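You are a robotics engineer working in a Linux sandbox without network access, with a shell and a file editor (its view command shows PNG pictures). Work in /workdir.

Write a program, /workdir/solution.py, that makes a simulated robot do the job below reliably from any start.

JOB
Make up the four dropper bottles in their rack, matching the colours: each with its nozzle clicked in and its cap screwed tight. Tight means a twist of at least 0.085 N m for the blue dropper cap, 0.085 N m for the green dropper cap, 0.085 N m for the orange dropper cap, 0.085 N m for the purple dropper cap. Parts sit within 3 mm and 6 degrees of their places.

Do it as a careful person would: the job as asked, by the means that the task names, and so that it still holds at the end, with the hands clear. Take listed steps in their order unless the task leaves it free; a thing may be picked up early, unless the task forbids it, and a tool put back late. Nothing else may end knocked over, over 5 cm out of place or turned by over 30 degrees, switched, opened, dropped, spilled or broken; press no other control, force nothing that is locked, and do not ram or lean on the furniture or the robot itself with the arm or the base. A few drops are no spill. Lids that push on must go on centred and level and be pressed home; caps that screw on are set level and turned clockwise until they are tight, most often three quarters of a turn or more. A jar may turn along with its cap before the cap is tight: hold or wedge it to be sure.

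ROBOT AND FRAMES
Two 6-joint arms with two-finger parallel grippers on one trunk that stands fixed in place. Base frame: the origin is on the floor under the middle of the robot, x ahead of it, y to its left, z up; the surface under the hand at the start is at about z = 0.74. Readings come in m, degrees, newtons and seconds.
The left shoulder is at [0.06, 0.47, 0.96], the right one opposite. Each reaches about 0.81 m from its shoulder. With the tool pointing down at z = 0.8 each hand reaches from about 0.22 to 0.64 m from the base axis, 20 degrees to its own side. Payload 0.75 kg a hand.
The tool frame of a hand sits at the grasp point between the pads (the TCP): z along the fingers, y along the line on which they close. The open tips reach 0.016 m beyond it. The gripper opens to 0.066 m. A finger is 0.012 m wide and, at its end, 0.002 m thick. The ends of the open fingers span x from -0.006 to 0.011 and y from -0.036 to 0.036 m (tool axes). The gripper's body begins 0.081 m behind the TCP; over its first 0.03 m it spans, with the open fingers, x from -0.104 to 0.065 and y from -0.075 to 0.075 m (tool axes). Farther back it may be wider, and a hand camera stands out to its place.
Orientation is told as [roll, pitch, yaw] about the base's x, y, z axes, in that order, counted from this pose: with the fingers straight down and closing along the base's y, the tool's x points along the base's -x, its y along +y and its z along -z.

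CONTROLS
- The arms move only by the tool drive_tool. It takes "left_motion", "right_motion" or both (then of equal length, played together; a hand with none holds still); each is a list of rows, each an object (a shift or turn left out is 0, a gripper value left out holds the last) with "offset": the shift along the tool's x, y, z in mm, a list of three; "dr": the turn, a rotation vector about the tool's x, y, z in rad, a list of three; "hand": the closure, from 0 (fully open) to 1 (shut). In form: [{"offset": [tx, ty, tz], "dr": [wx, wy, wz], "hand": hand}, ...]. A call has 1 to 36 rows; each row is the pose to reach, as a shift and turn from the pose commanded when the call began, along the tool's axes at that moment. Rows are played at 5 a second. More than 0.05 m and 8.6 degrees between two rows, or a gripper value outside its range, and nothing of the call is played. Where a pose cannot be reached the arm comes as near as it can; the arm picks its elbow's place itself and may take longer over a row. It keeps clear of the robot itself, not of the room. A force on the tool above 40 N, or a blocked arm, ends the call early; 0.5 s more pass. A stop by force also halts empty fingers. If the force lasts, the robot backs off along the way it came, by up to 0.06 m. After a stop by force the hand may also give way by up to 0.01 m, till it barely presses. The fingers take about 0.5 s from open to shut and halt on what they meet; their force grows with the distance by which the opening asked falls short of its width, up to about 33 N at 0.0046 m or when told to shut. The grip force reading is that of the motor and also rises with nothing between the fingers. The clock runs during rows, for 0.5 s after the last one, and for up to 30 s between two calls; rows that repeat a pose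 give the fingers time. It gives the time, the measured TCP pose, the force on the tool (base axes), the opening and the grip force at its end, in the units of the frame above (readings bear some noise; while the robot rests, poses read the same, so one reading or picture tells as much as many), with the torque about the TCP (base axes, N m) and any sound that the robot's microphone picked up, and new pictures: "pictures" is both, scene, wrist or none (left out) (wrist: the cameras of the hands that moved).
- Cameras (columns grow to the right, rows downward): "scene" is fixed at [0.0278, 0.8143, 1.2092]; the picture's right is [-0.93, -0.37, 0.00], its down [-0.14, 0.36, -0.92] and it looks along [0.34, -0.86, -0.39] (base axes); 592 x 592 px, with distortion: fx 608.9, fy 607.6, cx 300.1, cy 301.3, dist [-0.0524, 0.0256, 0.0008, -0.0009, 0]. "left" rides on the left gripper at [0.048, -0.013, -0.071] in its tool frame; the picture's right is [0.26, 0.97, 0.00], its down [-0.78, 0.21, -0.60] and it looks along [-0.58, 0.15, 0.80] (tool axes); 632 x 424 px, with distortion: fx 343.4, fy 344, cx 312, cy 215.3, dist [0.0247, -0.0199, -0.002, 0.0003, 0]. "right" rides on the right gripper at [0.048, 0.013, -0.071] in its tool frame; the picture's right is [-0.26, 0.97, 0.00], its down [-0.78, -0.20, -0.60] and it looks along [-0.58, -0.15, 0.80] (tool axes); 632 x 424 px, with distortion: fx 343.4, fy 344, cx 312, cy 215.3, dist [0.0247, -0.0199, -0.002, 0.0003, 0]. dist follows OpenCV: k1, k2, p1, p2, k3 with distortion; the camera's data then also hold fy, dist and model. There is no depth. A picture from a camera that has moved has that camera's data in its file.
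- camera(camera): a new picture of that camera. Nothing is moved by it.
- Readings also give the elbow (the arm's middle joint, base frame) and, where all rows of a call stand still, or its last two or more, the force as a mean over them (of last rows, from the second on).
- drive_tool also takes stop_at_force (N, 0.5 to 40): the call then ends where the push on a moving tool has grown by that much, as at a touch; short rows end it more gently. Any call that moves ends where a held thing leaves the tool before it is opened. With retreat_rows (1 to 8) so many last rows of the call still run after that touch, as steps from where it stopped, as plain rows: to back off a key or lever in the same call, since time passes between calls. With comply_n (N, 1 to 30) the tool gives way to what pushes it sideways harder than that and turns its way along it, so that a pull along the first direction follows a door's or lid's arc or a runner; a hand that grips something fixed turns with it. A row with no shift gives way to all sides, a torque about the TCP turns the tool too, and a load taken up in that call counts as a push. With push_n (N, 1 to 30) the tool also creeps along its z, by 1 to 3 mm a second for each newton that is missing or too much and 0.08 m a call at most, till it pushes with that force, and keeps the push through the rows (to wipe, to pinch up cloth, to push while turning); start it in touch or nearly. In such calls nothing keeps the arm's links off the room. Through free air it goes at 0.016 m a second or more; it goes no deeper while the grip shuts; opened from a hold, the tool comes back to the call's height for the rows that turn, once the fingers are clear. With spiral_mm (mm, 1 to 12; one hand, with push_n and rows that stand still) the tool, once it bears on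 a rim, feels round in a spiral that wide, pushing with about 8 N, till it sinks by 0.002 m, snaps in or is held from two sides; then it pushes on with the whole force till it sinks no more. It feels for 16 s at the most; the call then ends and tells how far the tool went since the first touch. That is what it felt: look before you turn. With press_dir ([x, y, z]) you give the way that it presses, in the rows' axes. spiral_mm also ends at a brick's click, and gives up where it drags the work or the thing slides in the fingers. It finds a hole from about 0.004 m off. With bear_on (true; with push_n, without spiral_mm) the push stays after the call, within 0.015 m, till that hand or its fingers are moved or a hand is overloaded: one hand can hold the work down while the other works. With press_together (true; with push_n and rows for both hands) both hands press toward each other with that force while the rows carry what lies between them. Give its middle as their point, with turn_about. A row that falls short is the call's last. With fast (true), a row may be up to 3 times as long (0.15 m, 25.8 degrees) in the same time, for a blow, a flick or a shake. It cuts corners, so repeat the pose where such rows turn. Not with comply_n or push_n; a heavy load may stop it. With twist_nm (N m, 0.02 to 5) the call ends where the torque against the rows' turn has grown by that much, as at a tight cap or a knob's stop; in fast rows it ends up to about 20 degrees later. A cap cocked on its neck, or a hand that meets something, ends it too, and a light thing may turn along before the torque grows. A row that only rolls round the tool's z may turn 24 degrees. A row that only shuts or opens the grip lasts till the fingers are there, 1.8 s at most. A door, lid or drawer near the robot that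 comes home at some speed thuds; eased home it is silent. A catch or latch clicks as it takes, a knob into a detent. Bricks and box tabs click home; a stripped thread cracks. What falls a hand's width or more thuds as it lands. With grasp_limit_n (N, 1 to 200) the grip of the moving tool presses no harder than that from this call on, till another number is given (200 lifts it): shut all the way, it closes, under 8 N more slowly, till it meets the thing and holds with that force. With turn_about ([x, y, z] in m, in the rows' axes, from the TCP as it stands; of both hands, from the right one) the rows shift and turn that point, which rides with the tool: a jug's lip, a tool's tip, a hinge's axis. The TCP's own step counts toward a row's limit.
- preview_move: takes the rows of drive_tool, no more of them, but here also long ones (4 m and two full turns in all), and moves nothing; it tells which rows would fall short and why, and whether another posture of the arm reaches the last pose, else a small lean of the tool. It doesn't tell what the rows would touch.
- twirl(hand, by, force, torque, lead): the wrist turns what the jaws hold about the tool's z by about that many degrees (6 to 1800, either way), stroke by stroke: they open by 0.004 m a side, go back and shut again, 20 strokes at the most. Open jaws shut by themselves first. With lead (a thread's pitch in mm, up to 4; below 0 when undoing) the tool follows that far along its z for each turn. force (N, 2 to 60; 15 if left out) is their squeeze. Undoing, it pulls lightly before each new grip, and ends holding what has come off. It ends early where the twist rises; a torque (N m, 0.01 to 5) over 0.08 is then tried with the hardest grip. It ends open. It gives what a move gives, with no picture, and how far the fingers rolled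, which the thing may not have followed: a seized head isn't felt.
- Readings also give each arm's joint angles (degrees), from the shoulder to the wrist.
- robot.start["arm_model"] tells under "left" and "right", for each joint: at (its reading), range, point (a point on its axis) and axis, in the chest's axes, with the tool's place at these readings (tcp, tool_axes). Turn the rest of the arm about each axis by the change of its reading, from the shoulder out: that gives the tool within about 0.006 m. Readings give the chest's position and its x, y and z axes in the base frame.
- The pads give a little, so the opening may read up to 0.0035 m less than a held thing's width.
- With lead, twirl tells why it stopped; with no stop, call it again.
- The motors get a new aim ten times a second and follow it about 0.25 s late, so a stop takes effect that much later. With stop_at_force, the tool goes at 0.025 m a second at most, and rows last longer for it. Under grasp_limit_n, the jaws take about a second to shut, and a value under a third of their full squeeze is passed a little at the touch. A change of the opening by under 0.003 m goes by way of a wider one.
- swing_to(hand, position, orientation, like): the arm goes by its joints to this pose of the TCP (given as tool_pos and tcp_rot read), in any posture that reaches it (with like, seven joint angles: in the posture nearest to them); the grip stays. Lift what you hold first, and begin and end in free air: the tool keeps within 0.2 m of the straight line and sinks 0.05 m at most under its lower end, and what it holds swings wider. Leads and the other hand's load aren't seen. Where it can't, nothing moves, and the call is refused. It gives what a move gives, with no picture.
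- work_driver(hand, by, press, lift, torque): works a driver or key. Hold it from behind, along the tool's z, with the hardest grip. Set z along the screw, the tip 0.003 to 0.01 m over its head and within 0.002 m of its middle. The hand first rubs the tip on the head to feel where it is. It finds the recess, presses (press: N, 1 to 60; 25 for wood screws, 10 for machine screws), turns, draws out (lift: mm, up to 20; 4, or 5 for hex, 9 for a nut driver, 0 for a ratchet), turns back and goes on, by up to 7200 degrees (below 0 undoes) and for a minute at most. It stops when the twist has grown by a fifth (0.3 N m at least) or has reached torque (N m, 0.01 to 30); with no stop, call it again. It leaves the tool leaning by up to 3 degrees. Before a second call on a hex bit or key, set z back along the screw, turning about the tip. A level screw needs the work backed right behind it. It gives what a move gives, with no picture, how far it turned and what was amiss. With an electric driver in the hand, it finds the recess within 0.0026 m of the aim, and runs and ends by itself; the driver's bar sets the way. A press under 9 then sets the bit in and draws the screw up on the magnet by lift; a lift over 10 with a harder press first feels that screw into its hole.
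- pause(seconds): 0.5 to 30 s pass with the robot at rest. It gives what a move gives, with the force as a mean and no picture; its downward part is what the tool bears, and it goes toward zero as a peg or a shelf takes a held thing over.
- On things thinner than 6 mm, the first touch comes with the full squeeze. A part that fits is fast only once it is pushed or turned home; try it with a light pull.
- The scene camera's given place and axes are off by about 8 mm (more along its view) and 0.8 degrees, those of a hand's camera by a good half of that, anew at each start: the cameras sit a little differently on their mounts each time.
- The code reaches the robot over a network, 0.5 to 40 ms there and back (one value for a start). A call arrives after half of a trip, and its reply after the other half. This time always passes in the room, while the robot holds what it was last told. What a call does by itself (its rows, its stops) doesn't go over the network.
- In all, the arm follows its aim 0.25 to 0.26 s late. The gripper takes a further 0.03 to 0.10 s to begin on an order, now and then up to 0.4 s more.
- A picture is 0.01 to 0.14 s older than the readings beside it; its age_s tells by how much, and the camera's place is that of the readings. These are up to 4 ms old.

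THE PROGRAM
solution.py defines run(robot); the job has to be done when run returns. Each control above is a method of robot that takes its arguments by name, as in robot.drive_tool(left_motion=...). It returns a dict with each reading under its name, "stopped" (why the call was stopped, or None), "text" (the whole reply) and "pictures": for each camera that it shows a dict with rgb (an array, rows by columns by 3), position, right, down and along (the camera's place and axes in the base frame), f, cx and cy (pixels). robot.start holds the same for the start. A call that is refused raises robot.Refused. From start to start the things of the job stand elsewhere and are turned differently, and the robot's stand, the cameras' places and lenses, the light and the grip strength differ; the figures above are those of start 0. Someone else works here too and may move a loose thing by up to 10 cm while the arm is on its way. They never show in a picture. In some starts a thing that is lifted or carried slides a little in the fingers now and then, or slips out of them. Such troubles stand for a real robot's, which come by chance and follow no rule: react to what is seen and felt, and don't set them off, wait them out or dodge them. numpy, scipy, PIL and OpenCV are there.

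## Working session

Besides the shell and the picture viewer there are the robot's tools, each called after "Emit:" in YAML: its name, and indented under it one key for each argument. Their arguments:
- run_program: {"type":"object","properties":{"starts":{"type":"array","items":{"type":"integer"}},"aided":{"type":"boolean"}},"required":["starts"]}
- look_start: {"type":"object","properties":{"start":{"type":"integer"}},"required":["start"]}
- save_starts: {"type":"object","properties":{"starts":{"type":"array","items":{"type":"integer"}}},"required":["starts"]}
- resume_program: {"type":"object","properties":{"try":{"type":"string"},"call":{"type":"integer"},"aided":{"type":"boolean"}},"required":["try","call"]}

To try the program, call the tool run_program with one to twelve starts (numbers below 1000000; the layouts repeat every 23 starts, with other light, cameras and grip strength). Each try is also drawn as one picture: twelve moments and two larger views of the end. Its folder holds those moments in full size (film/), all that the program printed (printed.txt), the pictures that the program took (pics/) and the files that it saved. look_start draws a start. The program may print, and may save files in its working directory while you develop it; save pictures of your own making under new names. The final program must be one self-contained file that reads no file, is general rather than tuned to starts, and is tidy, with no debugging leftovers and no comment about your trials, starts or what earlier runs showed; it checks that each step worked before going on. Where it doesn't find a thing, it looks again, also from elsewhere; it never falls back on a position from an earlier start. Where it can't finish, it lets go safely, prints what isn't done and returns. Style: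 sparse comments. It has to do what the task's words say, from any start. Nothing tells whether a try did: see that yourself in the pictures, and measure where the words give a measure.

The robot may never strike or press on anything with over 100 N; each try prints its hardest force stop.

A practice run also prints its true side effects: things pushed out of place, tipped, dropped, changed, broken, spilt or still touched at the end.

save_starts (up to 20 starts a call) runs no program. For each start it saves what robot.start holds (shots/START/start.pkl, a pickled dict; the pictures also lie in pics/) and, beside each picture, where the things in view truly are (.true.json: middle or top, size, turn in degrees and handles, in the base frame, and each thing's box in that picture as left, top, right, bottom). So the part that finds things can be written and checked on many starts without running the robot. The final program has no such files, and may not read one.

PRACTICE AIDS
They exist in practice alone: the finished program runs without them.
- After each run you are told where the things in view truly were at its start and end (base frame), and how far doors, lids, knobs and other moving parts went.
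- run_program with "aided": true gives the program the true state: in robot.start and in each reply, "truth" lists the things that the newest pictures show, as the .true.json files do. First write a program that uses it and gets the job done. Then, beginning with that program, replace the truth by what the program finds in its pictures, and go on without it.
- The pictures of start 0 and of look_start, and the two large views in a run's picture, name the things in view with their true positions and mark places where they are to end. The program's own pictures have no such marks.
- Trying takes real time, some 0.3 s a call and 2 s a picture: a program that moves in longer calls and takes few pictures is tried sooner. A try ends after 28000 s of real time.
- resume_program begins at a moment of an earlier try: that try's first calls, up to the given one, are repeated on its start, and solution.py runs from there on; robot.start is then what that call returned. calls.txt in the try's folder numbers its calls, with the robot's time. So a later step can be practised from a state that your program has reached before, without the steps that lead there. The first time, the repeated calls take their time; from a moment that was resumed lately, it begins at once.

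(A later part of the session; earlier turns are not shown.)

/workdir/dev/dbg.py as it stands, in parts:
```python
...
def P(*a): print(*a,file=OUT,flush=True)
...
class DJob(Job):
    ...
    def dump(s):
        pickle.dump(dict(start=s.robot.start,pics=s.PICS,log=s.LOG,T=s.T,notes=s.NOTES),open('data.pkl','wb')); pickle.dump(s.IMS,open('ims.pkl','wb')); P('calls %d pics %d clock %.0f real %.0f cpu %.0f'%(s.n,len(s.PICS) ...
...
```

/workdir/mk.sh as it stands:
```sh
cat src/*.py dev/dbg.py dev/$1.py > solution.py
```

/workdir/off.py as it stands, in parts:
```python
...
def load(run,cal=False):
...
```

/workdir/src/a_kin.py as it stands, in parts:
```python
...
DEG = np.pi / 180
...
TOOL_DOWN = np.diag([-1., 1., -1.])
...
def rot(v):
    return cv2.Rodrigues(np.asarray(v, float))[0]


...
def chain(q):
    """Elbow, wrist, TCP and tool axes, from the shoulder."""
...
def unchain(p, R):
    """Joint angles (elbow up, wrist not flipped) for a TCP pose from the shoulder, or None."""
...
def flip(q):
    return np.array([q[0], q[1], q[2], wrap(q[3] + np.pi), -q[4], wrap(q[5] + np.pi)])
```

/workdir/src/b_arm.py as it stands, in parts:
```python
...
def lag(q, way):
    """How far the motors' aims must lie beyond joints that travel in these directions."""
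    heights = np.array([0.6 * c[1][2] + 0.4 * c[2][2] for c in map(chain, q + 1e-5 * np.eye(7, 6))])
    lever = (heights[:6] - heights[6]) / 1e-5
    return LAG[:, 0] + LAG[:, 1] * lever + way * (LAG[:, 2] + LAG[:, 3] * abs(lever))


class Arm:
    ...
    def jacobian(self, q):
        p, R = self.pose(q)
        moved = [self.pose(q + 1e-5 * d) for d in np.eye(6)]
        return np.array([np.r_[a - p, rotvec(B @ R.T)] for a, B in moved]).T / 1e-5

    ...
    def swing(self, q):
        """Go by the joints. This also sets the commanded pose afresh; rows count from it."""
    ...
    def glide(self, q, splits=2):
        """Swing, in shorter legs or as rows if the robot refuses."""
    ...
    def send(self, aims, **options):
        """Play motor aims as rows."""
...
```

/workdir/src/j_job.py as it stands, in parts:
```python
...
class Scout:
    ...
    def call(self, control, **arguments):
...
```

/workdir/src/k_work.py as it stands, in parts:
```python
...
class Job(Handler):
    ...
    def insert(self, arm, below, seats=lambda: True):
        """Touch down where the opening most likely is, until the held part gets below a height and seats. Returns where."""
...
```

```bash
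cd /workdir; cat > t67.py <<'EOF'
from off import *
rows=[]
for r in sorted(glob.glob('runs/043_*/data.pkl'))+sorted(glob.glob('runs/039_*/data.pkl')):
    D=pickle.load(open(r,'rb')); Lg=D['log']; since=[0,0]
    for n in range(len(Lg)-1):
        what,kw,rep,pre,q=Lg[n]
        if what not in('swing_to','drive_tool'): continue
        name=kw.get('hand') or ('left' if 'left_motion' in kw else 'right'); i=int(name=='right')
        aim0,q0,way,tgt,trim,push=pre[i]; aim1=Lg[n+1][3][i][0]
        if what=='swing_to': aim1=aim0; since[i]=0
        else: since[i]+=1
        nxt=Lg[n+1]
        if nxt[0]=='swing_to' and nxt[1]['hand']==name and what!='swing_to':
            _,_,p,R=chain(aim0); row=kw[name+'_motion'][-1]; aim1=unchain(p+R@np.array(row['offset'])/1e3,R@rot(row['dr']))
            if aim1 is None: continue
            if aim0[4]<0: aim1=flip(aim1)
        J=L.jacobian(q[i]); w=np.r_[rep[name+'_contact_force'],rep[name+'_wrist_torque']]
        rows.append(dict(run=r[5:-9],n=n+1,arm=i,what=what,since=since[i],motion=kw.get(name+'_motion',[]),grip='grasp_limit_n' in kw,aim0=aim0,aim1=aim1,q0=q0,q1=q[i],way=way,push=push.any(),sag=lag(q[i],0),fr=lag(q[i],1)-lag(q[i],0),tgt=tgt,w=rep[name+'_grip_width'],tau=-J.T@w,J=J,wr=w,text=rep.get('text')))
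pickle.dump(rows,open('/tmp/rows.pkl','wb')); print(len(rows))
EOF
python t67.py; cat > t68.py <<'EOF'
import pickle,numpy as np
np.set_printoptions(precision=2,suppress=True,linewidth=200); DEG=np.pi/180
R=pickle.load(open('/tmp/rows.pkl','rb'))
S=[r for r in R if r['what']=='swing_to']
Y=np.array([r['aim1']-r['q1']-r['sag'] for r in S])/DEG; T=np.array([r['tau'] for r in S]); E=np.array([r['q1'][2] for r in S])/DEG
K=[]
for j in range(6):
    A=np.c_[T[:,j],np.ones(len(S))]; w=np.ones(len(S))
    for _ in range(5): x=np.linalg.lstsq(A*w[:,None],Y[:,j]*w,rcond=None)[0]; e=Y[:,j]-A@x; w=1/(1+(e/.3)**2)
    K.append(x); print(j,'K %.0f off %.2f'%(1/(x[0]*DEG),x[1]),'mad by elbow',[round(1.48*np.median(abs(e[(E>a)&(E<=b)])),2) for a,b in((0,55),(55,70),(70,90),(90,180))],'spread',Y[:,j].std().round(2))
K=np.array(K)
for run,a,b in(('043_start73',590,611),('043_start89',515,537),('043_start89',245,262),('043_start89',296,307)):
  print()
  for r in R:
    if r['run']==run and a<=r['n']<=b:
        bel=(r['aim1']-r['q1']-r['sag'])/DEG; obs=r['tau']*K[:,0]+K[:,1]
        print(r['n'],r['since'],len(r['motion']),'daim',(r['aim1']-r['aim0'])[[1,2,4]]/DEG,'believed',bel[[1,2,4]],'felt',obs[[1,2,4]],'drift',(obs-bel))
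EOF
python t68.py
```

```text
14576
0 K 1289 off -0.00 mad by elbow [np.float64(0.14), np.float64(0.15), np.float64(0.14), np.float64(0.13)] spread 0.17
1 K 204 off 0.25 mad by elbow [np.float64(1.61), np.float64(1.18), np.float64(1.19), np.float64(0.75)] spread 0.77
2 K 389 off 0.01 mad by elbow [np.float64(0.31), np.float64(0.27), np.float64(0.2), np.float64(0.2)] spread 0.47
3 K 204 off -0.03 mad by elbow [np.float64(0.2), np.float64(0.18), np.float64(0.18), np.float64(0.22)] spread 0.44
4 K -3823 off 0.02 mad by elbow [np.float64(0.31), np.float64(0.25), np.float64(0.3), np.float64(0.39)] spread 0.31
5 K 63 off -0.00 mad by elbow [np.float64(0.27), np.float64(0.23), np.float64(0.27), np.float64(0.27)] spread 0.45

590 51 5 daim [ 4.02 -7.64  8.38] believed [ 1.29  0.13 -0.04] felt [ 0.69 -0.41  0.07] drift [-0.53 -0.6  -0.54 -0.06  0.1  -0.59]
591 52 3 daim [ 4.62 -9.04  9.27] believed [ 1.64 -0.54  0.48] felt [ 0.73 -0.23  0.06] drift [-0.78 -0.91  0.31 -0.34 -0.42 -0.63]
592 53 2 daim [-1.64  0.54 -0.48] believed [-0.02  0.07 -0.04] felt [ 0.43  0.26 -0.01] drift [-0.02  0.45  0.19  0.03  0.04  0.05]
593 54 2 daim [ 0.02 -0.07  0.  ] believed [-0.04  0.4  -0.4 ] felt [-0.53 -0.55  0.06] drift [ 0.03 -0.49 -0.94  0.21  0.45 -0.27]
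594 55 14 daim [ 1.13 -0.64  0.43] believed [ 0.92 -0.35  0.11] felt [-0.38 -0.71  0.08] drift [ 0.09 -1.3  -0.36 -0.17 -0.03  0.23]
595 56 2 daim [-0.  0. -0.] believed [ 0.89 -0.3   0.1 ] felt [-0.14 -0.61  0.07] drift [ 0.06 -1.03 -0.31 -0.27 -0.02  0.26]
596 57 2 daim [-0.89  0.3   0.  ] believed [-0.01  0.04 -0.22] felt [ 0.32  0.23 -0.  ] drift [ 0.1   0.33  0.19 -0.04  0.22  0.1 ]
597 58 2 daim [ 0.   0.  -0.3] believed [ 0.16 -0.1  -0.28] felt [-0.4  -0.52  0.06] drift [-0.13 -0.57 -0.42 -0.44  0.34  0.13]
598 59 4 daim [-0.16  0.1   0.  ] believed [-0.1   0.42 -0.43] felt [-0.19 -0.39  0.05] drift [-0.08 -0.09 -0.8  -0.3   0.48  0.29]
599 60 5 daim [ -8.12  15.78 -15.47] believed [-0.36  0.37  0.32] felt [ 0.71  0.53 -0.02] drift [-0.27  1.07  0.16  0.47 -0.34 -0.69]
600 61 5 daim [ 2.41 -1.46  0.63] believed [1.41 0.05 0.29] felt [ 0.9  -0.3   0.06] drift [-0.45 -0.51 -0.34 -0.05 -0.23 -0.69]
601 62 5 daim [  7.41 -14.46  15.32] believed [ 1.58 -0.2   0.31] felt [1.22 0.08 0.04] drift [-0.77 -0.36  0.28  0.02 -0.27 -0.58]
602 63 2 daim [-1.58  0.2  -0.31] believed [-0.15  0.34 -0.24] felt [-0.06 -0.26  0.04] drift [-0.    0.09 -0.59  0.09  0.27 -0.29]
603 64 2 daim [ 0.15 -0.34  0.  ] believed [ 0.06 -0.05  0.07] felt [-0.27 -0.31  0.04] drift [-0.06 -0.33 -0.27  0.15 -0.03 -0.38]
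604 65 14 daim [ 0.8  -0.12  0.14] believed [ 1.23 -1.25  0.85] felt [-0.38 -0.7   0.08] drift [ 0.11 -1.6   0.55 -0.08 -0.78  0.18]
605 66 2 daim [-0.  0. -0.] believed [ 1.27 -1.34  0.95] felt [-0.27 -0.65  0.07] drift [ 0.11 -1.54  0.69  0.02 -0.87  0.06]
606 67 2 daim [-2.46  1.34 -1.23] believed [-1.27  0.76 -0.48] felt [ 0.19  0.49 -0.04] drift [ 0.33  1.46 -0.27 -0.08  0.44  0.2 ]
607 68 2 daim [1.27 0.   1.19] believed [ 0.12 -1.03  0.96] felt [ 0.71  0.7  -0.04] drift [ 0.21  0.59  1.73  0.02 -1.01  0.07]
608 69 2 daim [-1.76  0.   -2.11] believed [-1.21  0.05 -0.73] felt [-0.73 -0.19  0.01] drift [-0.11  0.48 -0.24 -0.08  0.74  0.11]
609 70 2 daim [2.58 0.   1.45] believed [ 1.46 -1.81  1.17] felt [0.93 0.36 0.  ] drift [-0.12 -0.53  2.17  0.32 -1.17 -0.49]
610 71 2 daim [-2.92  0.   -2.17] believed [-0.49 -1.05 -0.1 ] felt [-0.82 -0.23  0.02] drift [-0.14 -0.33  0.83  0.26  0.12 -0.51]
611 72 2 daim [0.49 1.05 0.1 ] believed [ 0.04 -0.61  0.32] felt [ 0.7   0.7  -0.04] drift [-0.03  0.66  1.31  0.2  -0.36 -0.34]

515 0 0 daim [0. 0. 0.] believed [ 1.07 -0.56 -0.39] felt [ 0.21 -0.48  0.05] drift [ 0.5  -0.86  0.08 -0.5   0.44  0.26]
516 0 0 daim [0. 0. 0.] believed [ 1.07  0.26 -0.06] felt [1.21 0.39 0.  ] drift [ 0.17  0.15  0.13 -0.45  0.07  0.32]
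519 1 4 daim [ 6.42 -7.83  1.2 ] believed [ 1.06 -0.7   0.23] felt [ 0.19 -0.48  0.05] drift [-0.05 -0.87  0.22 -0.31 -0.18  0.4 ]
520 2 3 daim [ 2.55 -3.2   0.41] believed [ 1.1  -0.63  0.21] felt [ 0.11 -0.53  0.05] drift [-0.04 -1.    0.1   0.1  -0.16 -0.15]
521 3 2 daim [ 0.42 -0.52  0.1 ] believed [ 0.92 -0.36  0.22] felt [ 0.   -0.54  0.05] drift [ 0.01 -0.92 -0.18  0.14 -0.17 -0.13]
522 4 2 daim [-0.92  0.36  0.46] believed [-0.05  0.1  -0.18] felt [-0.35 -0.44  0.04] drift [-0.   -0.3  -0.54  0.77  0.22 -0.69]
523 5 2 daim [-1.04  0.   -0.32] believed [-1.06  0.32 -0.13] felt [-0.55 -0.17  0.02] drift [ 0.01  0.52 -0.49  0.01  0.15 -0.25]
524 6 2 daim [2.1  0.   0.96] believed [0.73 0.36 0.08] felt [ 0.6  -0.13  0.03] drift [-0.15 -0.14 -0.48  0.06 -0.05 -0.09]
525 7 2 daim [-2.02  0.   -0.56] believed [-1.31  0.47 -0.69] felt [-0.74 -0.09  0.01] drift [-0.03  0.57 -0.56 -0.25  0.7   0.41]
526 8 2 daim [-0.26  0.   -0.2 ] believed [-1.2   0.4  -0.16] felt [-0.43  0.12  0.  ] drift [ 0.15  0.76 -0.28 -0.1   0.16  0.1 ]
527 9 2 daim [2.3  0.   0.88] believed [ 0.71  0.38 -0.08] felt [ 0.57 -0.21  0.03] drift [ 0.12 -0.14 -0.6  -0.04  0.11 -0.02]
528 10 4 daim [-0.71 -0.38  0.  ] believed [-0.01  0.1  -0.27] felt [0.3  0.06 0.02] drift [ 0.11  0.31 -0.05  0.12  0.29 -0.12]
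529 11 2 daim [ 0.01 -0.1   0.  ] believed [ 0.03 -0.02 -0.18] felt [-0.36 -0.46  0.04] drift [ 0.1  -0.39 -0.44  0.26  0.22 -0.28]
530 12 2 daim [-1.19 -0.47  0.33] believed [-1.12  0.07 -0.16] felt [-0.51  0.15  0.  ] drift [ 0.09  0.6   0.08 -0.29  0.16  0.68]
531 13 2 daim [ 2.21 -0.07  0.76] believed [ 1.08 -0.11  0.43] felt [0.75 0.11 0.01] drift [ 0.15 -0.33  0.22 -0.7  -0.41  0.97]
532 14 2 daim [0.03 0.   0.42] believed [ 0.92 -0.16 -0.02] felt [ 0.11 -0.48  0.05] drift [ 0.11 -0.81 -0.32 -0.15  0.06 -0.06]
533 15 2 daim [-2.11  0.   -0.8 ] believed [-1.13 -0.09 -0.53] felt [-0.88 -0.19  0.02] drift [ 0.18  0.24 -0.1  -0.34  0.55  0.13]
534 16 2 daim [-0.09  0.   -0.13] believed [-1.09  0.13 -0.  ] felt [-0.36  0.25 -0.  ] drift [ 0.01  0.72  0.13 -0.36 -0.    0.44]
535 17 2 daim [2.21 0.   1.17] believed [ 0.78  0.06 -0.12] felt [ 0.23 -0.42  0.04] drift [ 0.1  -0.55 -0.48  0.46  0.17 -0.42]
536 18 2 daim [-2.05  0.   -0.7 ] believed [-1.19  0.06  0.01] felt [-0.57 -0.04  0.01] drift [ 0.2   0.62 -0.1  -0.88  0.01  0.73]
537 19 4 daim [ 1.19 -0.06  0.  ] believed [-0.07  0.24 -0.08] felt [0.16 0.15 0.01] drift [ 0.23  0.23 -0.09 -0.81  0.09  1.02]

245 0 0 daim [0. 0. 0.] believed [ 0.83 -0.32 -0.21] felt [ 0.12 -0.53  0.05] drift [ 0.11 -0.71 -0.21  0.4   0.26 -0.69]
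246 0 0 daim [0. 0. 0.] believed [ 1.16 -0.98  0.24] felt [ 0.05 -0.51  0.05] drift [ 0.22 -1.11  0.47 -0.21 -0.19  0.12]
249 1 6 daim [ 5.11 -9.69  3.94] believed [ 0.86 -0.24 -0.23] felt [ 0.1  -0.52  0.05] drift [-0.12 -0.76 -0.27  0.06  0.28 -0.16]
250 2 2 daim [ 0.78  1.13 -1.51] believed [ 0.69  0.33 -0.03] felt [ 0.65 -0.02  0.02] drift [-0.1  -0.04 -0.36  0.29  0.05 -0.21]
251 3 2 daim [-2.11 -0.33  0.41] believed [-1.3  -0.1   0.07] felt [-1.05 -0.31  0.02] drift [-0.12  0.25 -0.21  0.05 -0.05 -0.1 ]
252 4 2 daim [-0.31  0.   -0.74] believed [-1.25  0.04 -0.44] felt [-0.93 -0.2   0.02] drift [-0.09  0.32 -0.24  0.01  0.46  0.1 ]
253 5 2 daim [1.25 0.   0.88] believed [0.02 0.21 0.03] felt [ 0.13 -0.14  0.03] drift [-0.04  0.11 -0.35 -0.49 -0.01  0.41]
254 6 2 daim [ 1.18  0.   -0.5 ] believed [ 0.52  0.24 -0.12] felt [-0.07 -0.56  0.05] drift [-0.04 -0.58 -0.8   0.21  0.18 -0.38]
255 7 2 daim [-2.04  0.    0.67] believed [-1.57  0.71 -0.68] felt [-0.95 -0.29  0.02] drift [ 0.06  0.62 -0.99  0.39  0.71 -0.47]
256 8 2 daim [-0.38  0.   -0.04] believed [-1.37  0.57 -0.16] felt [-0.28  0.32 -0.01] drift [ 0.02  1.08 -0.26 -0.09  0.15 -0.11]
257 9 2 daim [2.55 0.   0.  ] believed [ 1.18 -0.17  0.21] felt [1.17 0.37 0.01] drift [-0.12 -0.01  0.53  0.4  -0.21 -0.22]
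258 10 2 daim [-2.31  0.   -0.56] believed [-1.01 -0.17 -0.27] felt [-0.94 -0.23  0.02] drift [ 0.14  0.07 -0.06 -0.16  0.29  0.13]
259 11 2 daim [2.54 0.48 0.56] believed [1.15 0.34 0.23] felt [1.18 0.38 0.  ] drift [-0.02  0.03  0.04  0.01 -0.23 -0.14]
260 12 2 daim [ 0.37 -0.   -0.04] believed [1.48 0.31 0.37] felt [1.5  0.34 0.01] drift [-0.05  0.02  0.03  0.09 -0.36 -0.04]
261 13 4 daim [-3.35 -1.71  1.12] believed [-1.05 -0.51  0.06] felt [-1.05 -0.32  0.02] drift [-0.1  -0.    0.19  0.4  -0.04 -0.19]
262 14 2 daim [ 2.83  1.13 -1.51] believed [ 0.77  0.59 -0.22] felt [0.93 0.23 0.01] drift [-0.09  0.16 -0.36  0.06  0.24  0.06]

296 48 2 daim [ 0.49 -0.05  0.48] believed [1.32 0.23 0.16] felt [ 1.53  0.58 -0.  ] drift [-0.07  0.22  0.35 -0.03 -0.16 -0.15]
297 49 2 daim [ 0.21 -0.06 -0.09] believed [1.51 0.1  0.26] felt [1.64 0.49 0.  ] drift [-0.    0.13  0.39 -0.1  -0.26 -0.09]
298 50 3 daim [-3.85  0.96 -0.81] believed [-0.64 -0.2   0.18] felt [ 0.02  0.55 -0.02] drift [ 0.02  0.66  0.75 -0.38 -0.2   0.23]
299 51 2 daim [ 2.83  0.1  -0.89] believed [ 1.38 -0.4   0.02] felt [0.8  0.15 0.01] drift [-0.02 -0.58  0.55  0.22 -0.   -0.21]
300 52 2 daim [ 0.03  0.4  -0.8 ] believed [ 1.31 -0.37  0.31] felt [0.95 0.22 0.01] drift [ 0.03 -0.37  0.59  0.49 -0.29 -0.25]
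301 53 2 daim [-2.53  0.   -0.19] believed [-0.63 -0.48  0.03] felt [-0.15  0.42 -0.01] drift [ 0.    0.48  0.91 -0.1  -0.04 -0.04]
302 54 2 daim [ 2.    0.   -0.42] believed [ 1.42 -0.91  0.61] felt [0.96 0.36 0.  ] drift [-0.15 -0.46  1.27  0.05 -0.6  -0.15]
303 55 2 daim [0.25 0.   0.  ] believed [ 1.39 -1.04  0.43] felt [ 0.12 -0.35  0.04] drift [-0.18 -1.27  0.69 -0.   -0.39 -0.14]
304 56 2 daim [-2.49  0.   -0.31] believed [-0.37 -1.01  0.51] felt [-0.22  0.39 -0.01] drift [-0.14  0.14  1.4   0.02 -0.52  0.29]
305 57 2 daim [ 2.04  0.   -0.06] believed [ 1.47 -1.09  0.63] felt [ 0.66 -0.02  0.02] drift [-0.18 -0.81  1.07  0.3  -0.61 -0.09]
306 58 2 daim [0.42 0.   0.2 ] believed [ 1.28 -0.92  0.46] felt [ 0.23 -0.36  0.04] drift [ 0.02 -1.06  0.56  0.65 -0.42 -0.48]
307 59 2 daim [-2.42  0.    0.  ] believed [-0.53 -0.9   0.41] felt [-0.31  0.38 -0.01] drift [ 0.07  0.22  1.27  0.26 -0.42 -0.4 ]
```

```bash
cd /workdir; cat > t69.py <<'EOF'
import pickle,numpy as np
np.set_printoptions(precision=2,suppress=True,linewidth=200); DEG=np.pi/180
R=pickle.load(open('/tmp/rows.pkl','rb'))
for j in(1,2,4):
  print('joint',j)
  S=[r for r in R if not r['push'] and not r['grip'] and abs((r['q1']-r['q0'])[j])>.5*DEG and r['way'][j]==np.sign((r['q1']-r['q0'])[j])]
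  e=np.array([(r['aim1']-r['q1']-r['sag']-r['fr']*r['way'])[j] for r in S])/DEG; s=np.array([r['since'] for r in S]); E=np.array([r['q1'][2] for r in S])/DEG
  for a,b in((0,50),(50,65),(65,80),(80,100),(100,180)):
    print('  elbow',a,b,' | '.join('%d-%d n%4d %5.2f %.2f'%(c,d,m.sum(),np.median(e[m]),np.std(np.clip(e[m],-2,2))) if (m:=(E>a)&(E<=b)&(s>=c)&(s<=d)).sum()>3 else ' '*20 for c,d in((0,0),(1,3),(4,9),(10,19),(20,39),(40,200))))
print([r['text'] for r in R if r['run']=='043_start73' and r['n']==609])
EOF
python t69.py; python - <<'EOF'
import pickle
D=pickle.load(open('runs/043_start73/data.pkl','rb')); print(D['log'][608][1]); print(D['log'][608][2]); print(D['start']['arm_model']['right'])
EOF
```

```text
joint 1
  elbow 0 50 0-0 n 116  0.01 0.18 | 1-3 n   9  0.03 0.17 |                      | 10-19 n   7  0.03 0.32 | 20-39 n  21  0.07 0.20 | 40-200 n  42  0.14 0.25
  elbow 50 65 0-0 n 308  0.02 0.29 | 1-3 n 223 -0.03 0.18 | 4-9 n  88 -0.01 0.26 | 10-19 n  59  0.00 0.24 | 20-39 n  41 -0.02 0.25 | 40-200 n  52  0.01 0.24
  elbow 65 80 0-0 n 622  0.00 0.13 | 1-3 n 490 -0.02 0.16 | 4-9 n 140 -0.05 0.18 | 10-19 n 161  0.01 0.16 | 20-39 n  67 -0.02 0.17 | 40-200 n  36  0.03 0.13
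  elbow 80 100 0-0 n 780  0.01 0.10 | 1-3 n 375 -0.05 0.15 | 4-9 n  97 -0.03 0.14 | 10-19 n  59 -0.04 0.13 | 20-39 n  13 -0.06 0.15 | 40-200 n   9 -0.02 0.12
  elbow 100 180 0-0 n1194  0.02 0.11 | 1-3 n 235 -0.04 0.14 | 4-9 n  88 -0.08 0.16 | 10-19 n  46 -0.12 0.14 |                      |                     
joint 2
  elbow 0 50 0-0 n 111 -0.10 0.35 | 1-3 n  11 -0.09 0.37 | 4-9 n   4  0.13 0.48 | 10-19 n   7 -0.35 0.53 | 20-39 n  24 -0.20 0.36 | 40-200 n  37 -0.38 0.38
  elbow 50 65 0-0 n 200 -0.02 0.25 | 1-3 n 214 -0.12 0.33 | 4-9 n  62  0.03 0.46 | 10-19 n  39 -0.01 0.49 | 20-39 n  34  0.01 0.63 | 40-200 n  44 -0.07 0.39
  elbow 65 80 0-0 n 475 -0.00 0.21 | 1-3 n 461 -0.10 0.32 | 4-9 n 120  0.03 0.35 | 10-19 n 139 -0.12 0.32 | 20-39 n  63 -0.05 0.28 | 40-200 n  33 -0.07 0.30
  elbow 80 100 0-0 n 691 -0.02 0.15 | 1-3 n 368 -0.02 0.25 | 4-9 n  90 -0.01 0.25 | 10-19 n  55 -0.00 0.25 | 20-39 n  19  0.09 0.28 | 40-200 n  10 -0.18 0.25
  elbow 100 180 0-0 n1052 -0.01 0.13 | 1-3 n 164 -0.03 0.20 | 4-9 n  69  0.06 0.18 | 10-19 n  45 -0.02 0.19 |                      |                     
joint 4
  elbow 0 50 0-0 n 107  0.04 0.26 | 1-3 n  11  0.00 0.35 | 4-9 n  11 -0.00 0.48 | 10-19 n   8  0.25 0.37 | 20-39 n  29  0.05 0.26 | 40-200 n  51  0.17 0.38
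  elbow 50 65 0-0 n 202  0.02 0.27 | 1-3 n 218  0.11 0.31 | 4-9 n 174 -0.07 0.37 | 10-19 n  92 -0.00 0.34 | 20-39 n  74 -0.00 0.42 | 40-200 n  61  0.03 0.36
  elbow 65 80 0-0 n 472  0.00 0.22 | 1-3 n 548  0.07 0.28 | 4-9 n 271 -0.02 0.31 | 10-19 n 216 -0.03 0.29 | 20-39 n  84 -0.04 0.28 | 40-200 n  43 -0.06 0.32
  elbow 80 100 0-0 n 654  0.02 0.19 | 1-3 n 421  0.00 0.26 | 4-9 n 193 -0.01 0.27 | 10-19 n  70 -0.11 0.20 | 20-39 n  22 -0.06 0.19 | 40-200 n   8  0.06 0.16
  elbow 100 180 0-0 n1150  0.01 0.18 | 1-3 n 232  0.02 0.28 | 4-9 n 147  0.02 0.25 | 10-19 n  48  0.18 0.25 |                      |                     
[None]
{'right_motion': [{'offset': [19.600366407856594, 8.936707488091667, 23.794239760299533], 'dr': [-0.049448621054675325, 0.04825198140550791, 0.010500979960382632], 'hand': 0.5151515151515151}, {'offset': [19.600366407856594, 8.936707488091667, 23.794239760299533], 'dr': [-0.049448621054675325, 0.04825198140550791, 0.010500979960382632], 'hand': 0.5151515151515151}]}
{'stopped': None, 'clock': 821.0, 'left_tool_pos': [0.2852, 0.5317, 1.0838], 'left_tcp_rot': [0.2, -2.9, 15.2], 'left_contact_force': [-1.0, -1.0, -0.5], 'left_wrist_torque': [-0.01, -0.02, 0.02], 'left_grip_width': 0.0381, 'left_finger_force': 0.1, 'left_joint angles': [-15.2, -25.5, 0.0, 110.4, -0.2, 92.3, 0.0], 'left_elbow': [-0.0134, 0.4516, 1.2555], 'right_tool_pos': [0.4636, 0.0128, 0.8197], 'right_tcp_rot': [0.6, -23.2, 96.1], 'right_contact_force': [5.3, 4.4, 2.8], 'right_wrist_torque': [-0.29, 0.15, 0.12], 'right_grip_width': 0.0318, 'right_finger_force': 0.0, 'right_joint angles': [44.4, 58.1, 0.0, 44.4, 20.4, 64.6, -58.6], 'right_elbow': [0.2625, -0.2693, 1.0682], "right joints allow a turn about the tool's z of": [230.0, -110.0], 'chest position': [0.0001, -0.0001, 0.9598], 'chest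 axes': [[1.0, 0.0, 0.0], [0.0, 1.0, 0.0], [0.0, 0.0, 1.0]]}
{'at': [61.29, 22.75, 0.0, 53.88, 0.02, 104.29, 60.95], 'range': [[-175.0, 175.0], [-104.0, 70.0], [0.0, 0.0], [2.0, 178.0], [-175.0, 175.0], [-105.0, 126.0], [-175.0, 175.0]], 'point': [[0.06, -0.47, -0.0481], [0.06, -0.47, 0.0], [0.06, -0.47, 0.0], [0.1421, -0.3201, 0.2536], [0.2356, -0.1494, 0.2999], [0.2823, -0.0641, 0.323], [0.2815, -0.0655, 0.2183]], 'axis': [[0.0, 0.0, 1.0], [-0.8771, 0.4803, 0.0], [0.0, 0.0, 0.0], [-0.8771, 0.4803, 0.0], [0.4673, 0.8533, 0.2312], [-0.8771, 0.4803, 0.0003], [-0.008, -0.014, -0.9999]], 'slides': [False, False, False, False, False, False, False], 'tcp': [0.2808, -0.0669, 0.1233], 'tool_axes': [[-1.0, -0.0052, 0.0073], [-0.0053, 0.9999, -0.014], [-0.0072, -0.014, -0.9999]]}
```

```bash
cd /workdir; cat > t70.py <<'EOF'
import pickle,numpy as np
np.set_printoptions(precision=2,suppress=True,linewidth=200); DEG=np.pi/180
R=pickle.load(open('/tmp/rows.pkl','rb'))
I=[1,2,4]
for a,b in((0,50),(50,62),(62,75),(75,90),(90,180)):
  for j in I:
    S=[(r,p) for r,p in zip(R[1:],R) if r['what']=='drive_tool' and len(r['motion'])==2 and not r['push'] and not r['grip'] and abs((r['q1']-r['q0'])[j])>.3*DEG and a<r['q1'][2]/DEG<=b and abs(r['q1'][3])<30*DEG and p['arm']==r['arm']]
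    sg=np.array([np.sign((r['q1']-r['q0'])[j]) for r,p in S])
    e=np.array([(r['aim1']-r['q1']-r['sag'])[j] for r,p in S])/DEG-sg*np.array([r['fr'][j] for r,p in S])/DEG
    X=np.array([np.r_[(r['aim1']-r['aim0'])[I]/DEG,((p['aim1']-p['aim0'])[I]/DEG).clip(-3,3),1] for r,p in S])
    x=np.linalg.lstsq(X,e,rcond=None)[0]
    print(a,b,'j',j,'n',len(S),'sd %.2f -> %.2f'%(e.std(),(e-X@x).std()),x)
print('elbow with no change of aim')
for a,b in((0,50),(50,62),(62,75),(75,90),(90,180)):
    S=[r for r in R if r['what']=='drive_tool' and len(r['motion'])==2 and not r['push'] and not r['grip'] and abs((r['aim1']-r['aim0'])[2])<.001*DEG and a<r['q1'][2]/DEG<=b and abs(r['q1'][3])<30*DEG]
    e=np.array([(r['q1']-r['q0'])[2] for r in S])/DEG; X=np.array([np.r_[(r['aim1']-r['aim0'])[[1,4]]/DEG,(r['aim0']-r['q0']-r['sag'])[2]/DEG,1] for r in S]); x=np.linalg.lstsq(X,e,rcond=None)[0]
    print(a,b,len(S),'sd %.2f -> %.2f'%(e.std(),(e-X@x).std()),x)
EOF
python t70.py
```

```text
0 50 j 1 n 24 sd 0.79 -> 0.53 [ 0.17  0.29  0.09  0.37  0.61 -0.18  0.31]
0 50 j 2 n 89 sd 0.90 -> 0.64 [-0.45  0.17  0.26  0.03 -0.02  0.05  0.  ]
0 50 j 4 n 110 sd 0.54 -> 0.45 [ 0.11 -0.16 -0.3  -0.03 -0.12 -0.22 -0.04]
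50 62 j 1 n 139 sd 0.26 -> 0.23 [-0.06 -0.09 -0.08 -0.01  0.01 -0.05  0.01]
50 62 j 2 n 112 sd 0.70 -> 0.62 [-0.22 -0.22 -0.09 -0.03  0.04  0.16  0.01]
50 62 j 4 n 279 sd 0.40 -> 0.36 [ 0.03 -0.06 -0.18 -0.01 -0.   -0.02 -0.02]
62 75 j 1 n 469 sd 0.21 -> 0.19 [-0.05 -0.05 -0.03 -0.    0.01  0.01  0.01]
62 75 j 2 n 377 sd 0.51 -> 0.48 [-0.1  -0.15 -0.08 -0.   -0.02 -0.   -0.06]
62 75 j 4 n 923 sd 0.35 -> 0.34 [ 0.01 -0.02 -0.1   0.    0.    0.   -0.01]
75 90 j 1 n 148 sd 0.18 -> 0.17 [-0.02 -0.02  0.   -0.    0.03  0.03  0.03]
75 90 j 2 n 146 sd 0.30 -> 0.29 [-0.06 -0.07 -0.04 -0.01 -0.06 -0.07 -0.09]
75 90 j 4 n 346 sd 0.28 -> 0.27 [-0.   -0.06 -0.09 -0.01 -0.01 -0.01  0.03]
90 180 j 1 n 224 sd 0.14 -> 0.14 [-0.02 -0.03 -0.01  0.    0.01  0.01 -0.06]
90 180 j 2 n 121 sd 0.21 -> 0.19 [-0.09 -0.11 -0.07  0.01 -0.01 -0.01 -0.01]
90 180 j 4 n 398 sd 0.28 -> 0.25 [-0.03 -0.06 -0.12 -0.05 -0.01 -0.03 -0.03]
elbow with no change of aim
0 50 174 sd 0.35 -> 0.29 [0.14 0.13 0.18 0.05]
50 62 324 sd 0.18 -> 0.17 [ 0.04  0.01  0.09 -0.01]
62 75 931 sd 0.12 -> 0.12 [0.02 0.03 0.1  0.01]
75 90 717 sd 0.07 -> 0.06 [-0.    0.03  0.15  0.  ]
90 180 225 sd 0.06 -> 0.05 [ 0.01  0.01  0.17 -0.01]
```

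```bash
cd /workdir; cat > dev/e7.py <<'EOF'
def run(robot):
    J=DJob(robot); np.set_printoptions(precision=2)
    for a in J.arms: a.glide(a.rest)
    arm=J.arms[1]
    def swing_aim(aim):
        _,_,p,R=chain(aim); arm.aim=aim
        J.call('swing_to',hand=arm.name,position=(p+arm.shoulder).tolist(),orientation=Rotation.from_matrix(R@TOOL_DOWN).as_euler('xyz',degrees=True).tolist(),like=np.insert(aim*arm.signs/DEG,2,0.).tolist())
    try:
      for q in(np.array([44,50,42,20,66,-58.])*DEG,np.array([50,46,60,0,32,0.])*DEG):
        arm.glide(q-np.array([0,12,-10,0,0,0])*DEG)
        for mode in('rows1','rows6','ramp','swing'):
            arm.swing(q-np.array([0,4,0,0,0,0])*DEG); arm.swing(q); mid=arm.q+lag(arm.q,0); P(mode,(arm.q-q)/DEG)
            for d in((0,0),(.8,.2),(-.8,-.2),(.8,.2),(-.8,-.2),(1.3,0),(1.3,0),(-1.0,0),(-1,0)):
                aim=mid+np.array([0,d[0],0,0,d[1],0])*DEG; q0=arm.q; t=J.r['clock']
                if mode=='swing': swing_aim(aim)
                elif mode=='ramp': arm.send(list(np.linspace(arm.aim,aim,5)[1:]))
                else: arm.send([aim]*int(mode[4:]))
                P('  ',d,(arm.q-q0)/DEG,arm.force,'%.1f'%(J.r['clock']-t))
    except Exception: P(traceback.format_exc()[-620:])
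EOF
sh mk.sh e7
```

```text
(no output)
```

Emit:
run_program:
  starts: [73]
  aided: true

```text
start 73: the program ran to its end; ended at 114 s after 92 calls; force stops 0; side effects: none; picture: runs/044_start73/film.png
truly, at the start (base frame, m): dropper rack middle [0.463, 0.049, 0.751], turned -90.0 degrees; blue dropper bottle middle [0.388, 0.194, 0.774], turned -1.0 degrees; green dropper bottle middle [0.545, 0.198, 0.774], turned 35.0 degrees; orange dropper bottle middle [0.446, 0.514, 0.774], turned 62.0 degrees; purple dropper bottle middle [0.307, 0.2, 0.774], turned -166.0 degrees; blue dropper nozzle middle [0.577, 0.024, 0.752], turned -136.0 degrees; blue dropper cap middle [0.462, -0.259, 0.762], turned 116.0 degrees; green dropper nozzle middle [0.34, -0.073, 0.752], turned 56.0 degrees; green dropper cap middle [0.365, 0.081, 0.758], turned 152.0 degrees; orange dropper nozzle middle [0.597, 0.103, 0.752], turned 156.0 degrees; orange dropper cap middle [0.448, -0.116, 0.758], turned -164.0 degrees; purple dropper nozzle middle [0.6, -0.073, 0.752], turned -139.0 degrees; purple dropper cap middle [0.568, -0.248, 0.762], turned -69.0 degrees; job tray middle [0.475, 0.347, 0.746], turned -90.0 degrees; leaflet middle [0.743, 0.065, 0.873], turned -89.0 degrees
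truly, at the end (base frame, m): dropper rack middle [0.463, 0.049, 0.751], turned -90.0 degrees; blue dropper bottle middle [0.388, 0.194, 0.774], turned -1.0 degrees; green dropper bottle middle [0.545, 0.198, 0.774], turned 35.0 degrees; orange dropper bottle middle [0.446, 0.514, 0.774], turned 62.0 degrees; purple dropper bottle middle [0.307, 0.2, 0.774], turned -166.0 degrees; blue dropper cap middle [0.462, -0.259, 0.762], turned 116.0 degrees; green dropper nozzle middle [0.34, -0.073, 0.752], turned 56.0 degrees; green dropper cap middle [0.365, 0.081, 0.758], turned 152.0 degrees; orange dropper nozzle middle [0.597, 0.103, 0.752], turned 156.0 degrees; orange dropper cap middle [0.448, -0.116, 0.758], turned -164.0 degrees; purple dropper cap middle [0.568, -0.248, 0.762], turned -69.0 degrees; leaflet middle [0.743, 0.065, 0.873], turned -89.0 degrees; job tray middle [0.475, 0.347, 0.746], turned -90.0 degrees; job tray middle [0.485, -0.277, 0.748], turned -74.0 degrees
```

```bash
cd /workdir; cat runs/044_start73/out.txt
```

```text
rows1 [ 0.13  0.24 -0.31  0.02  0.22 -0.15]
   (0, 0) [ 0.   -0.09  0.74  0.29 -0.3  -0.23] [14.  13.7  0.4] 1.1
   (0.8, 0.2) [ 0.01  0.03 -0.08 -0.12  0.04 -0.02] [-5.6 -4.1 -0.5] 1.0
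   (-0.8, -0.2) [-0.01 -0.61  0.55  0.03 -0.31 -0.15] [20.8 19.7 -0.1] 1.0
   (0.8, 0.2) [-0.01 -0.09  0.39 -0.02 -0.18 -0.02] [-2.9 -2.4  1.1] 0.9
   (-0.8, -0.2) [ 0.01  0.1  -0.76 -0.05  0.46  0.08] [ 0.2  0.3 -3.6] 0.9
   (1.3, 0) [-0.02  0.8  -0.23 -0.17  0.1   0.16] [-17.  -16.1  -3.4] 1.0
   (1.3, 0) [-0.01  0.03 -0.05 -0.    0.02  0.  ] [-11.6 -10.8  -1.9] 0.9
   (-1.0, 0) [ 0.01 -0.08 -0.62 -0.09  0.64  0.09] [ 1.3  1.9 -6.7] 0.9
   (-1, 0) [ 0.01  0.13 -0.3  -0.03  0.16  0.07] [ 2.1  1.9 -5.5] 0.9
rows6 [ 0.15  0.02  0.11 -0.15  0.04  0.21]
   (0, 0) [-0.01 -0.06  0.09  0.01  0.15 -0.12] [-6.1 -5.6 -2.4] 1.9
   (0.8, 0.2) [-0.03  0.01  0.08  0.02 -0.07 -0.06] [-4.4 -3.7  1.8] 1.9
   (-0.8, -0.2) [-0.    0.01 -0.08 -0.15 -0.25  0.35] [ 5.7  4.7 -2.8] 2.0
   (0.8, 0.2) [ 0.01  0.09 -0.11  0.11  0.29 -0.39] [-13.4 -11.9  -1.2] 1.9
   (-0.8, -0.2) [-0.02 -0.13  0.19 -0.01 -0.45  0.08] [ 7.6  6.1 -4.4] 1.9
   (1.3, 0) [-0.01  0.02  0.6   0.03 -0.23  0.03] [2.5 2.8 4.9] 2.0
   (1.3, 0) [-0.    0.02  0.    0.06  0.06 -0.04] [1.7 2.3 2.4] 1.9
   (-1.0, 0) [ 0.04 -0.48  0.13 -0.12  0.05  0.12] [ 9.8 10.4 -4.2] 1.9
   (-1, 0) [-0.02 -0.12  0.09  0.04 -0.1  -0.01] [10.3  9.2 -4.2] 2.0
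ramp [ 0.12  0.03  0.52 -0.05 -0.31  0.09]
   (0, 0) [ 0.    0.18 -0.    0.06  0.29  0.07] [ 5.   4.8 -2.2] 1.5
   (0.8, 0.2) [-0.01 -0.06  0.16  0.03 -0.28 -0.13] [7.2 6.3 2.7] 1.5
   (-0.8, -0.2) [-0.01 -0.13 -0.02 -0.1   0.   -0.01] [12.1 12.3 -2. ] 1.6
   (0.8, 0.2) [ 0.    0.01  0.13  0.02 -0.13 -0.05] [-0.3  0.1  1.6] 1.5
   (-0.8, -0.2) [-0.02  0.05 -0.66 -0.    0.12  0.12] [13.5 12.9 -0.4] 1.5
   (1.3, 0) [ 0.02  0.09  0.88  0.04 -0.44 -0.08] [-9.1 -7.2  0.7] 1.5
   (1.3, 0) [-0.01 -0.02  0.09  0.01 -0.07 -0.04] [-8.1 -6.4  0.5] 1.6
   (-1.0, 0) [ 0.01  0.07 -0.93 -0.21  0.84  0.17] [ 1.4  0.5 -6.2] 1.5
   (-1, 0) [-0.04  0.08 -0.31  0.02  0.26 -0.06] [ 6.8  5.8 -4. ] 1.5
swing [ 0.09 -0.2   0.12  0.04 -0.29 -0.07]
   (0, 0) [ 0.   -0.09 -0.01 -0.12  0.33  0.14] [-10.6 -11.5  -5.7] 0.7
   (0.8, 0.2) [-0.02  0.08 -0.26 -0.   -0.01 -0.04] [-7.  -6.6  0.6] 0.8
   (-0.8, -0.2) [ 0.01 -0.01  0.04 -0.02 -0.08 -0.08] [ 1.5  1.4 -4.7] 0.7
   (0.8, 0.2) [-0.02  0.01 -0.05  0.09 -0.01 -0.03] [3.6 4.1 3.4] 0.8
   (-0.8, -0.2) [-0.02 -0.01  0.    0.12  0.18 -0.06] [-1.1 -1.2 -4.7] 0.7
   (1.3, 0) [ 0.04  0.31  0.31  0.01 -0.49 -0.09] [-7.4 -6.2  0.5] 0.8
   (1.3, 0) [-0.    0.15 -0.08 -0.02  0.07 -0.03] [-9.7 -9.4 -0.4] 0.7
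   (-1.0, 0) [-0.   -0.03 -0.24  0.02  0.51 -0.03] [ 2.5  2.5 -6.5] 0.8
   (-1, 0) [ 0.01 -0.18  0.15  0.03 -0.11  0.02] [ 1.7  2.2 -6.8] 0.7
rows1 [ 0.03 -0.12  0.03  0.21 -0.01 -0.31]
   (0, 0) [ 0.02  0.07  0.08  0.23 -0.14 -0.11] [ 9.4 12.5 -0.4] 0.9
   (0.8, 0.2) [-0.01 -0.    0.02  0.01  0.08 -0.02] [-1.6 -0.2 -0.4] 0.9
   (-0.8, -0.2) [ 0.01  0.04 -0.12 -0.39  0.08  0.12] [ 8.5  9.7 -5. ] 0.9
   (0.8, 0.2) [-0.01  0.03 -0.06  0.08  0.33 -0.  ] [1.2 0.1 1.2] 1.0
   (-0.8, -0.2) [ 0.02 -0.02  0.02  0.11 -0.49  0.07] [ 5.7  7.1 -4.9] 0.9
   (1.3, 0) [-0.02  0.36  0.05  0.08  0.38 -0.23] [-11.3 -12.9   0.8] 0.9
   (1.3, 0) [-0.01  0.02 -0.03  0.01  0.01 -0.01] [-10.2 -13.6   0.4] 1.0
   (-1.0, 0) [ 0.01 -0.37 -0.02  0.24 -0.02 -0.12] [ 6.1  8.4 -4.6] 0.9
   (-1, 0) [-0.01 -0.03  0.01  0.01 -0.07 -0.02] [ 5.9  7.8 -3.9] 0.9
rows6 [ 0.03 -0.09  0.03 -0.03 -0.14  0.05]
   (0, 0) [-0.03  0.03  0.14  0.29 -0.07 -0.19] [11.  13.1 -1.2] 1.9
   (0.8, 0.2) [-0.01 -0.    0.02  0.02  0.08 -0.02] [-0.2 -0.1  0.4] 1.9
   (-0.8, -0.2) [ 0.12 -0.03 -0.12 -0.59  0.05  0.52] [ 7.2  8.1 -5.9] 2.0
   (0.8, 0.2) [ 0.02 -0.03 -0.08 -0.03  0.22  0.04] [-6.2 -7.1  2. ] 1.9
   (-0.8, -0.2) [-0.   -0.05 -0.02 -0.12 -0.14 -0.05] [ 1.1  1.3 -4.8] 1.9
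   (1.3, 0) [-0.01  0.37 -0.03  0.45 -0.15 -0.32] [-3.5 -4.4  2. ] 1.9
   (1.3, 0) [-0.01  0.06 -0.06  0.01  0.1  -0.01] [-4.4 -4.1  2.6] 2.0
   (-1.0, 0) [ 0.   -0.43  0.04 -0.   -0.01 -0.22] [ 8.5 11.  -4.6] 1.9
   (-1, 0) [ 0.01 -0.03 -0.01 -0.01 -0.06  0.01] [ 8.5 10.2 -4.4] 1.9
ramp [ 0.08 -0.17  0.04  0.41 -0.17 -0.37]
   (0, 0) [-0.02  0.02  0.14  0.21  0.04 -0.19] [ 2.9  3.5 -2.5] 1.5
   (0.8, 0.2) [ 0.02  0.02 -0.07 -0.02  0.15  0.03] [-6.4 -5.4  0.5] 1.5
   (-0.8, -0.2) [-0.   -0.01 -0.15  0.07 -0.04  0.01] [ 2.8  4.9 -3.8] 1.6
   (0.8, 0.2) [ 0.01 -0.03  0.23 -0.07 -0.4  -0.01] [5.2 5.3 2.6] 1.5
   (-0.8, -0.2) [-0.   -0.02 -0.06 -0.19  0.28 -0.07] [-0.2 -0.9 -5.6] 1.5
   (1.3, 0) [ 0.01  0.03  0.02  0.18 -0.25  0.08] [2.  1.3 4.5] 1.5
   (1.3, 0) [ 0.    0.04 -0.04 -0.    0.1   0.  ] [2.2 0.7 4. ] 1.6
   (-1.0, 0) [-0.04 -0.5   0.14  0.06  0.07 -0.31] [10.  11.1 -3.8] 1.5
   (-1, 0) [ 0.   -0.03 -0.04 -0.    0.07  0.  ] [ 8.9 10.6 -5. ] 1.5
swing [ 0.09  0.07  0.03 -0.18  0.1   0.14]
   (0, 0) [-0.   -0.01 -0.03  0.06 -0.06  0.02] [4.7 6.2 0.8] 0.7
   (0.8, 0.2) [0. 0. 0. 0. 0. 0.] [2.4 3.2 1.7] 0.8
   (-0.8, -0.2) [-0.02  0.02 -0.05  0.15  0.23 -0.22] [-0.2 -1.1 -6.3] 0.7
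   (0.8, 0.2) [-0.   -0.05  0.09  0.07 -0.04  0.02] [-5.  -7.4  1.1] 0.8
   (-0.8, -0.2) [-0.02  0.01 -0.01 -0.17 -0.29 -0.09] [ 9.  10.3 -4.8] 0.7
   (1.3, 0) [ 0.04  0.3   0.    0.14 -0.01  0.14] [-3.1 -3.3  3.2] 0.8
   (1.3, 0) [ 0.   0.   0.1 -0.  -0.1  0. ] [-1.5 -3.1  3.1] 0.7
   (-1.0, 0) [-0.05 -0.16 -0.11 -0.12  0.27 -0.16] [ 6.   6.5 -5.8] 0.8
   (-1, 0) [ 0.03 -0.1  -0.03 -0.03  0.03  0.05] [ 5.7  7.  -6.6] 0.7
```

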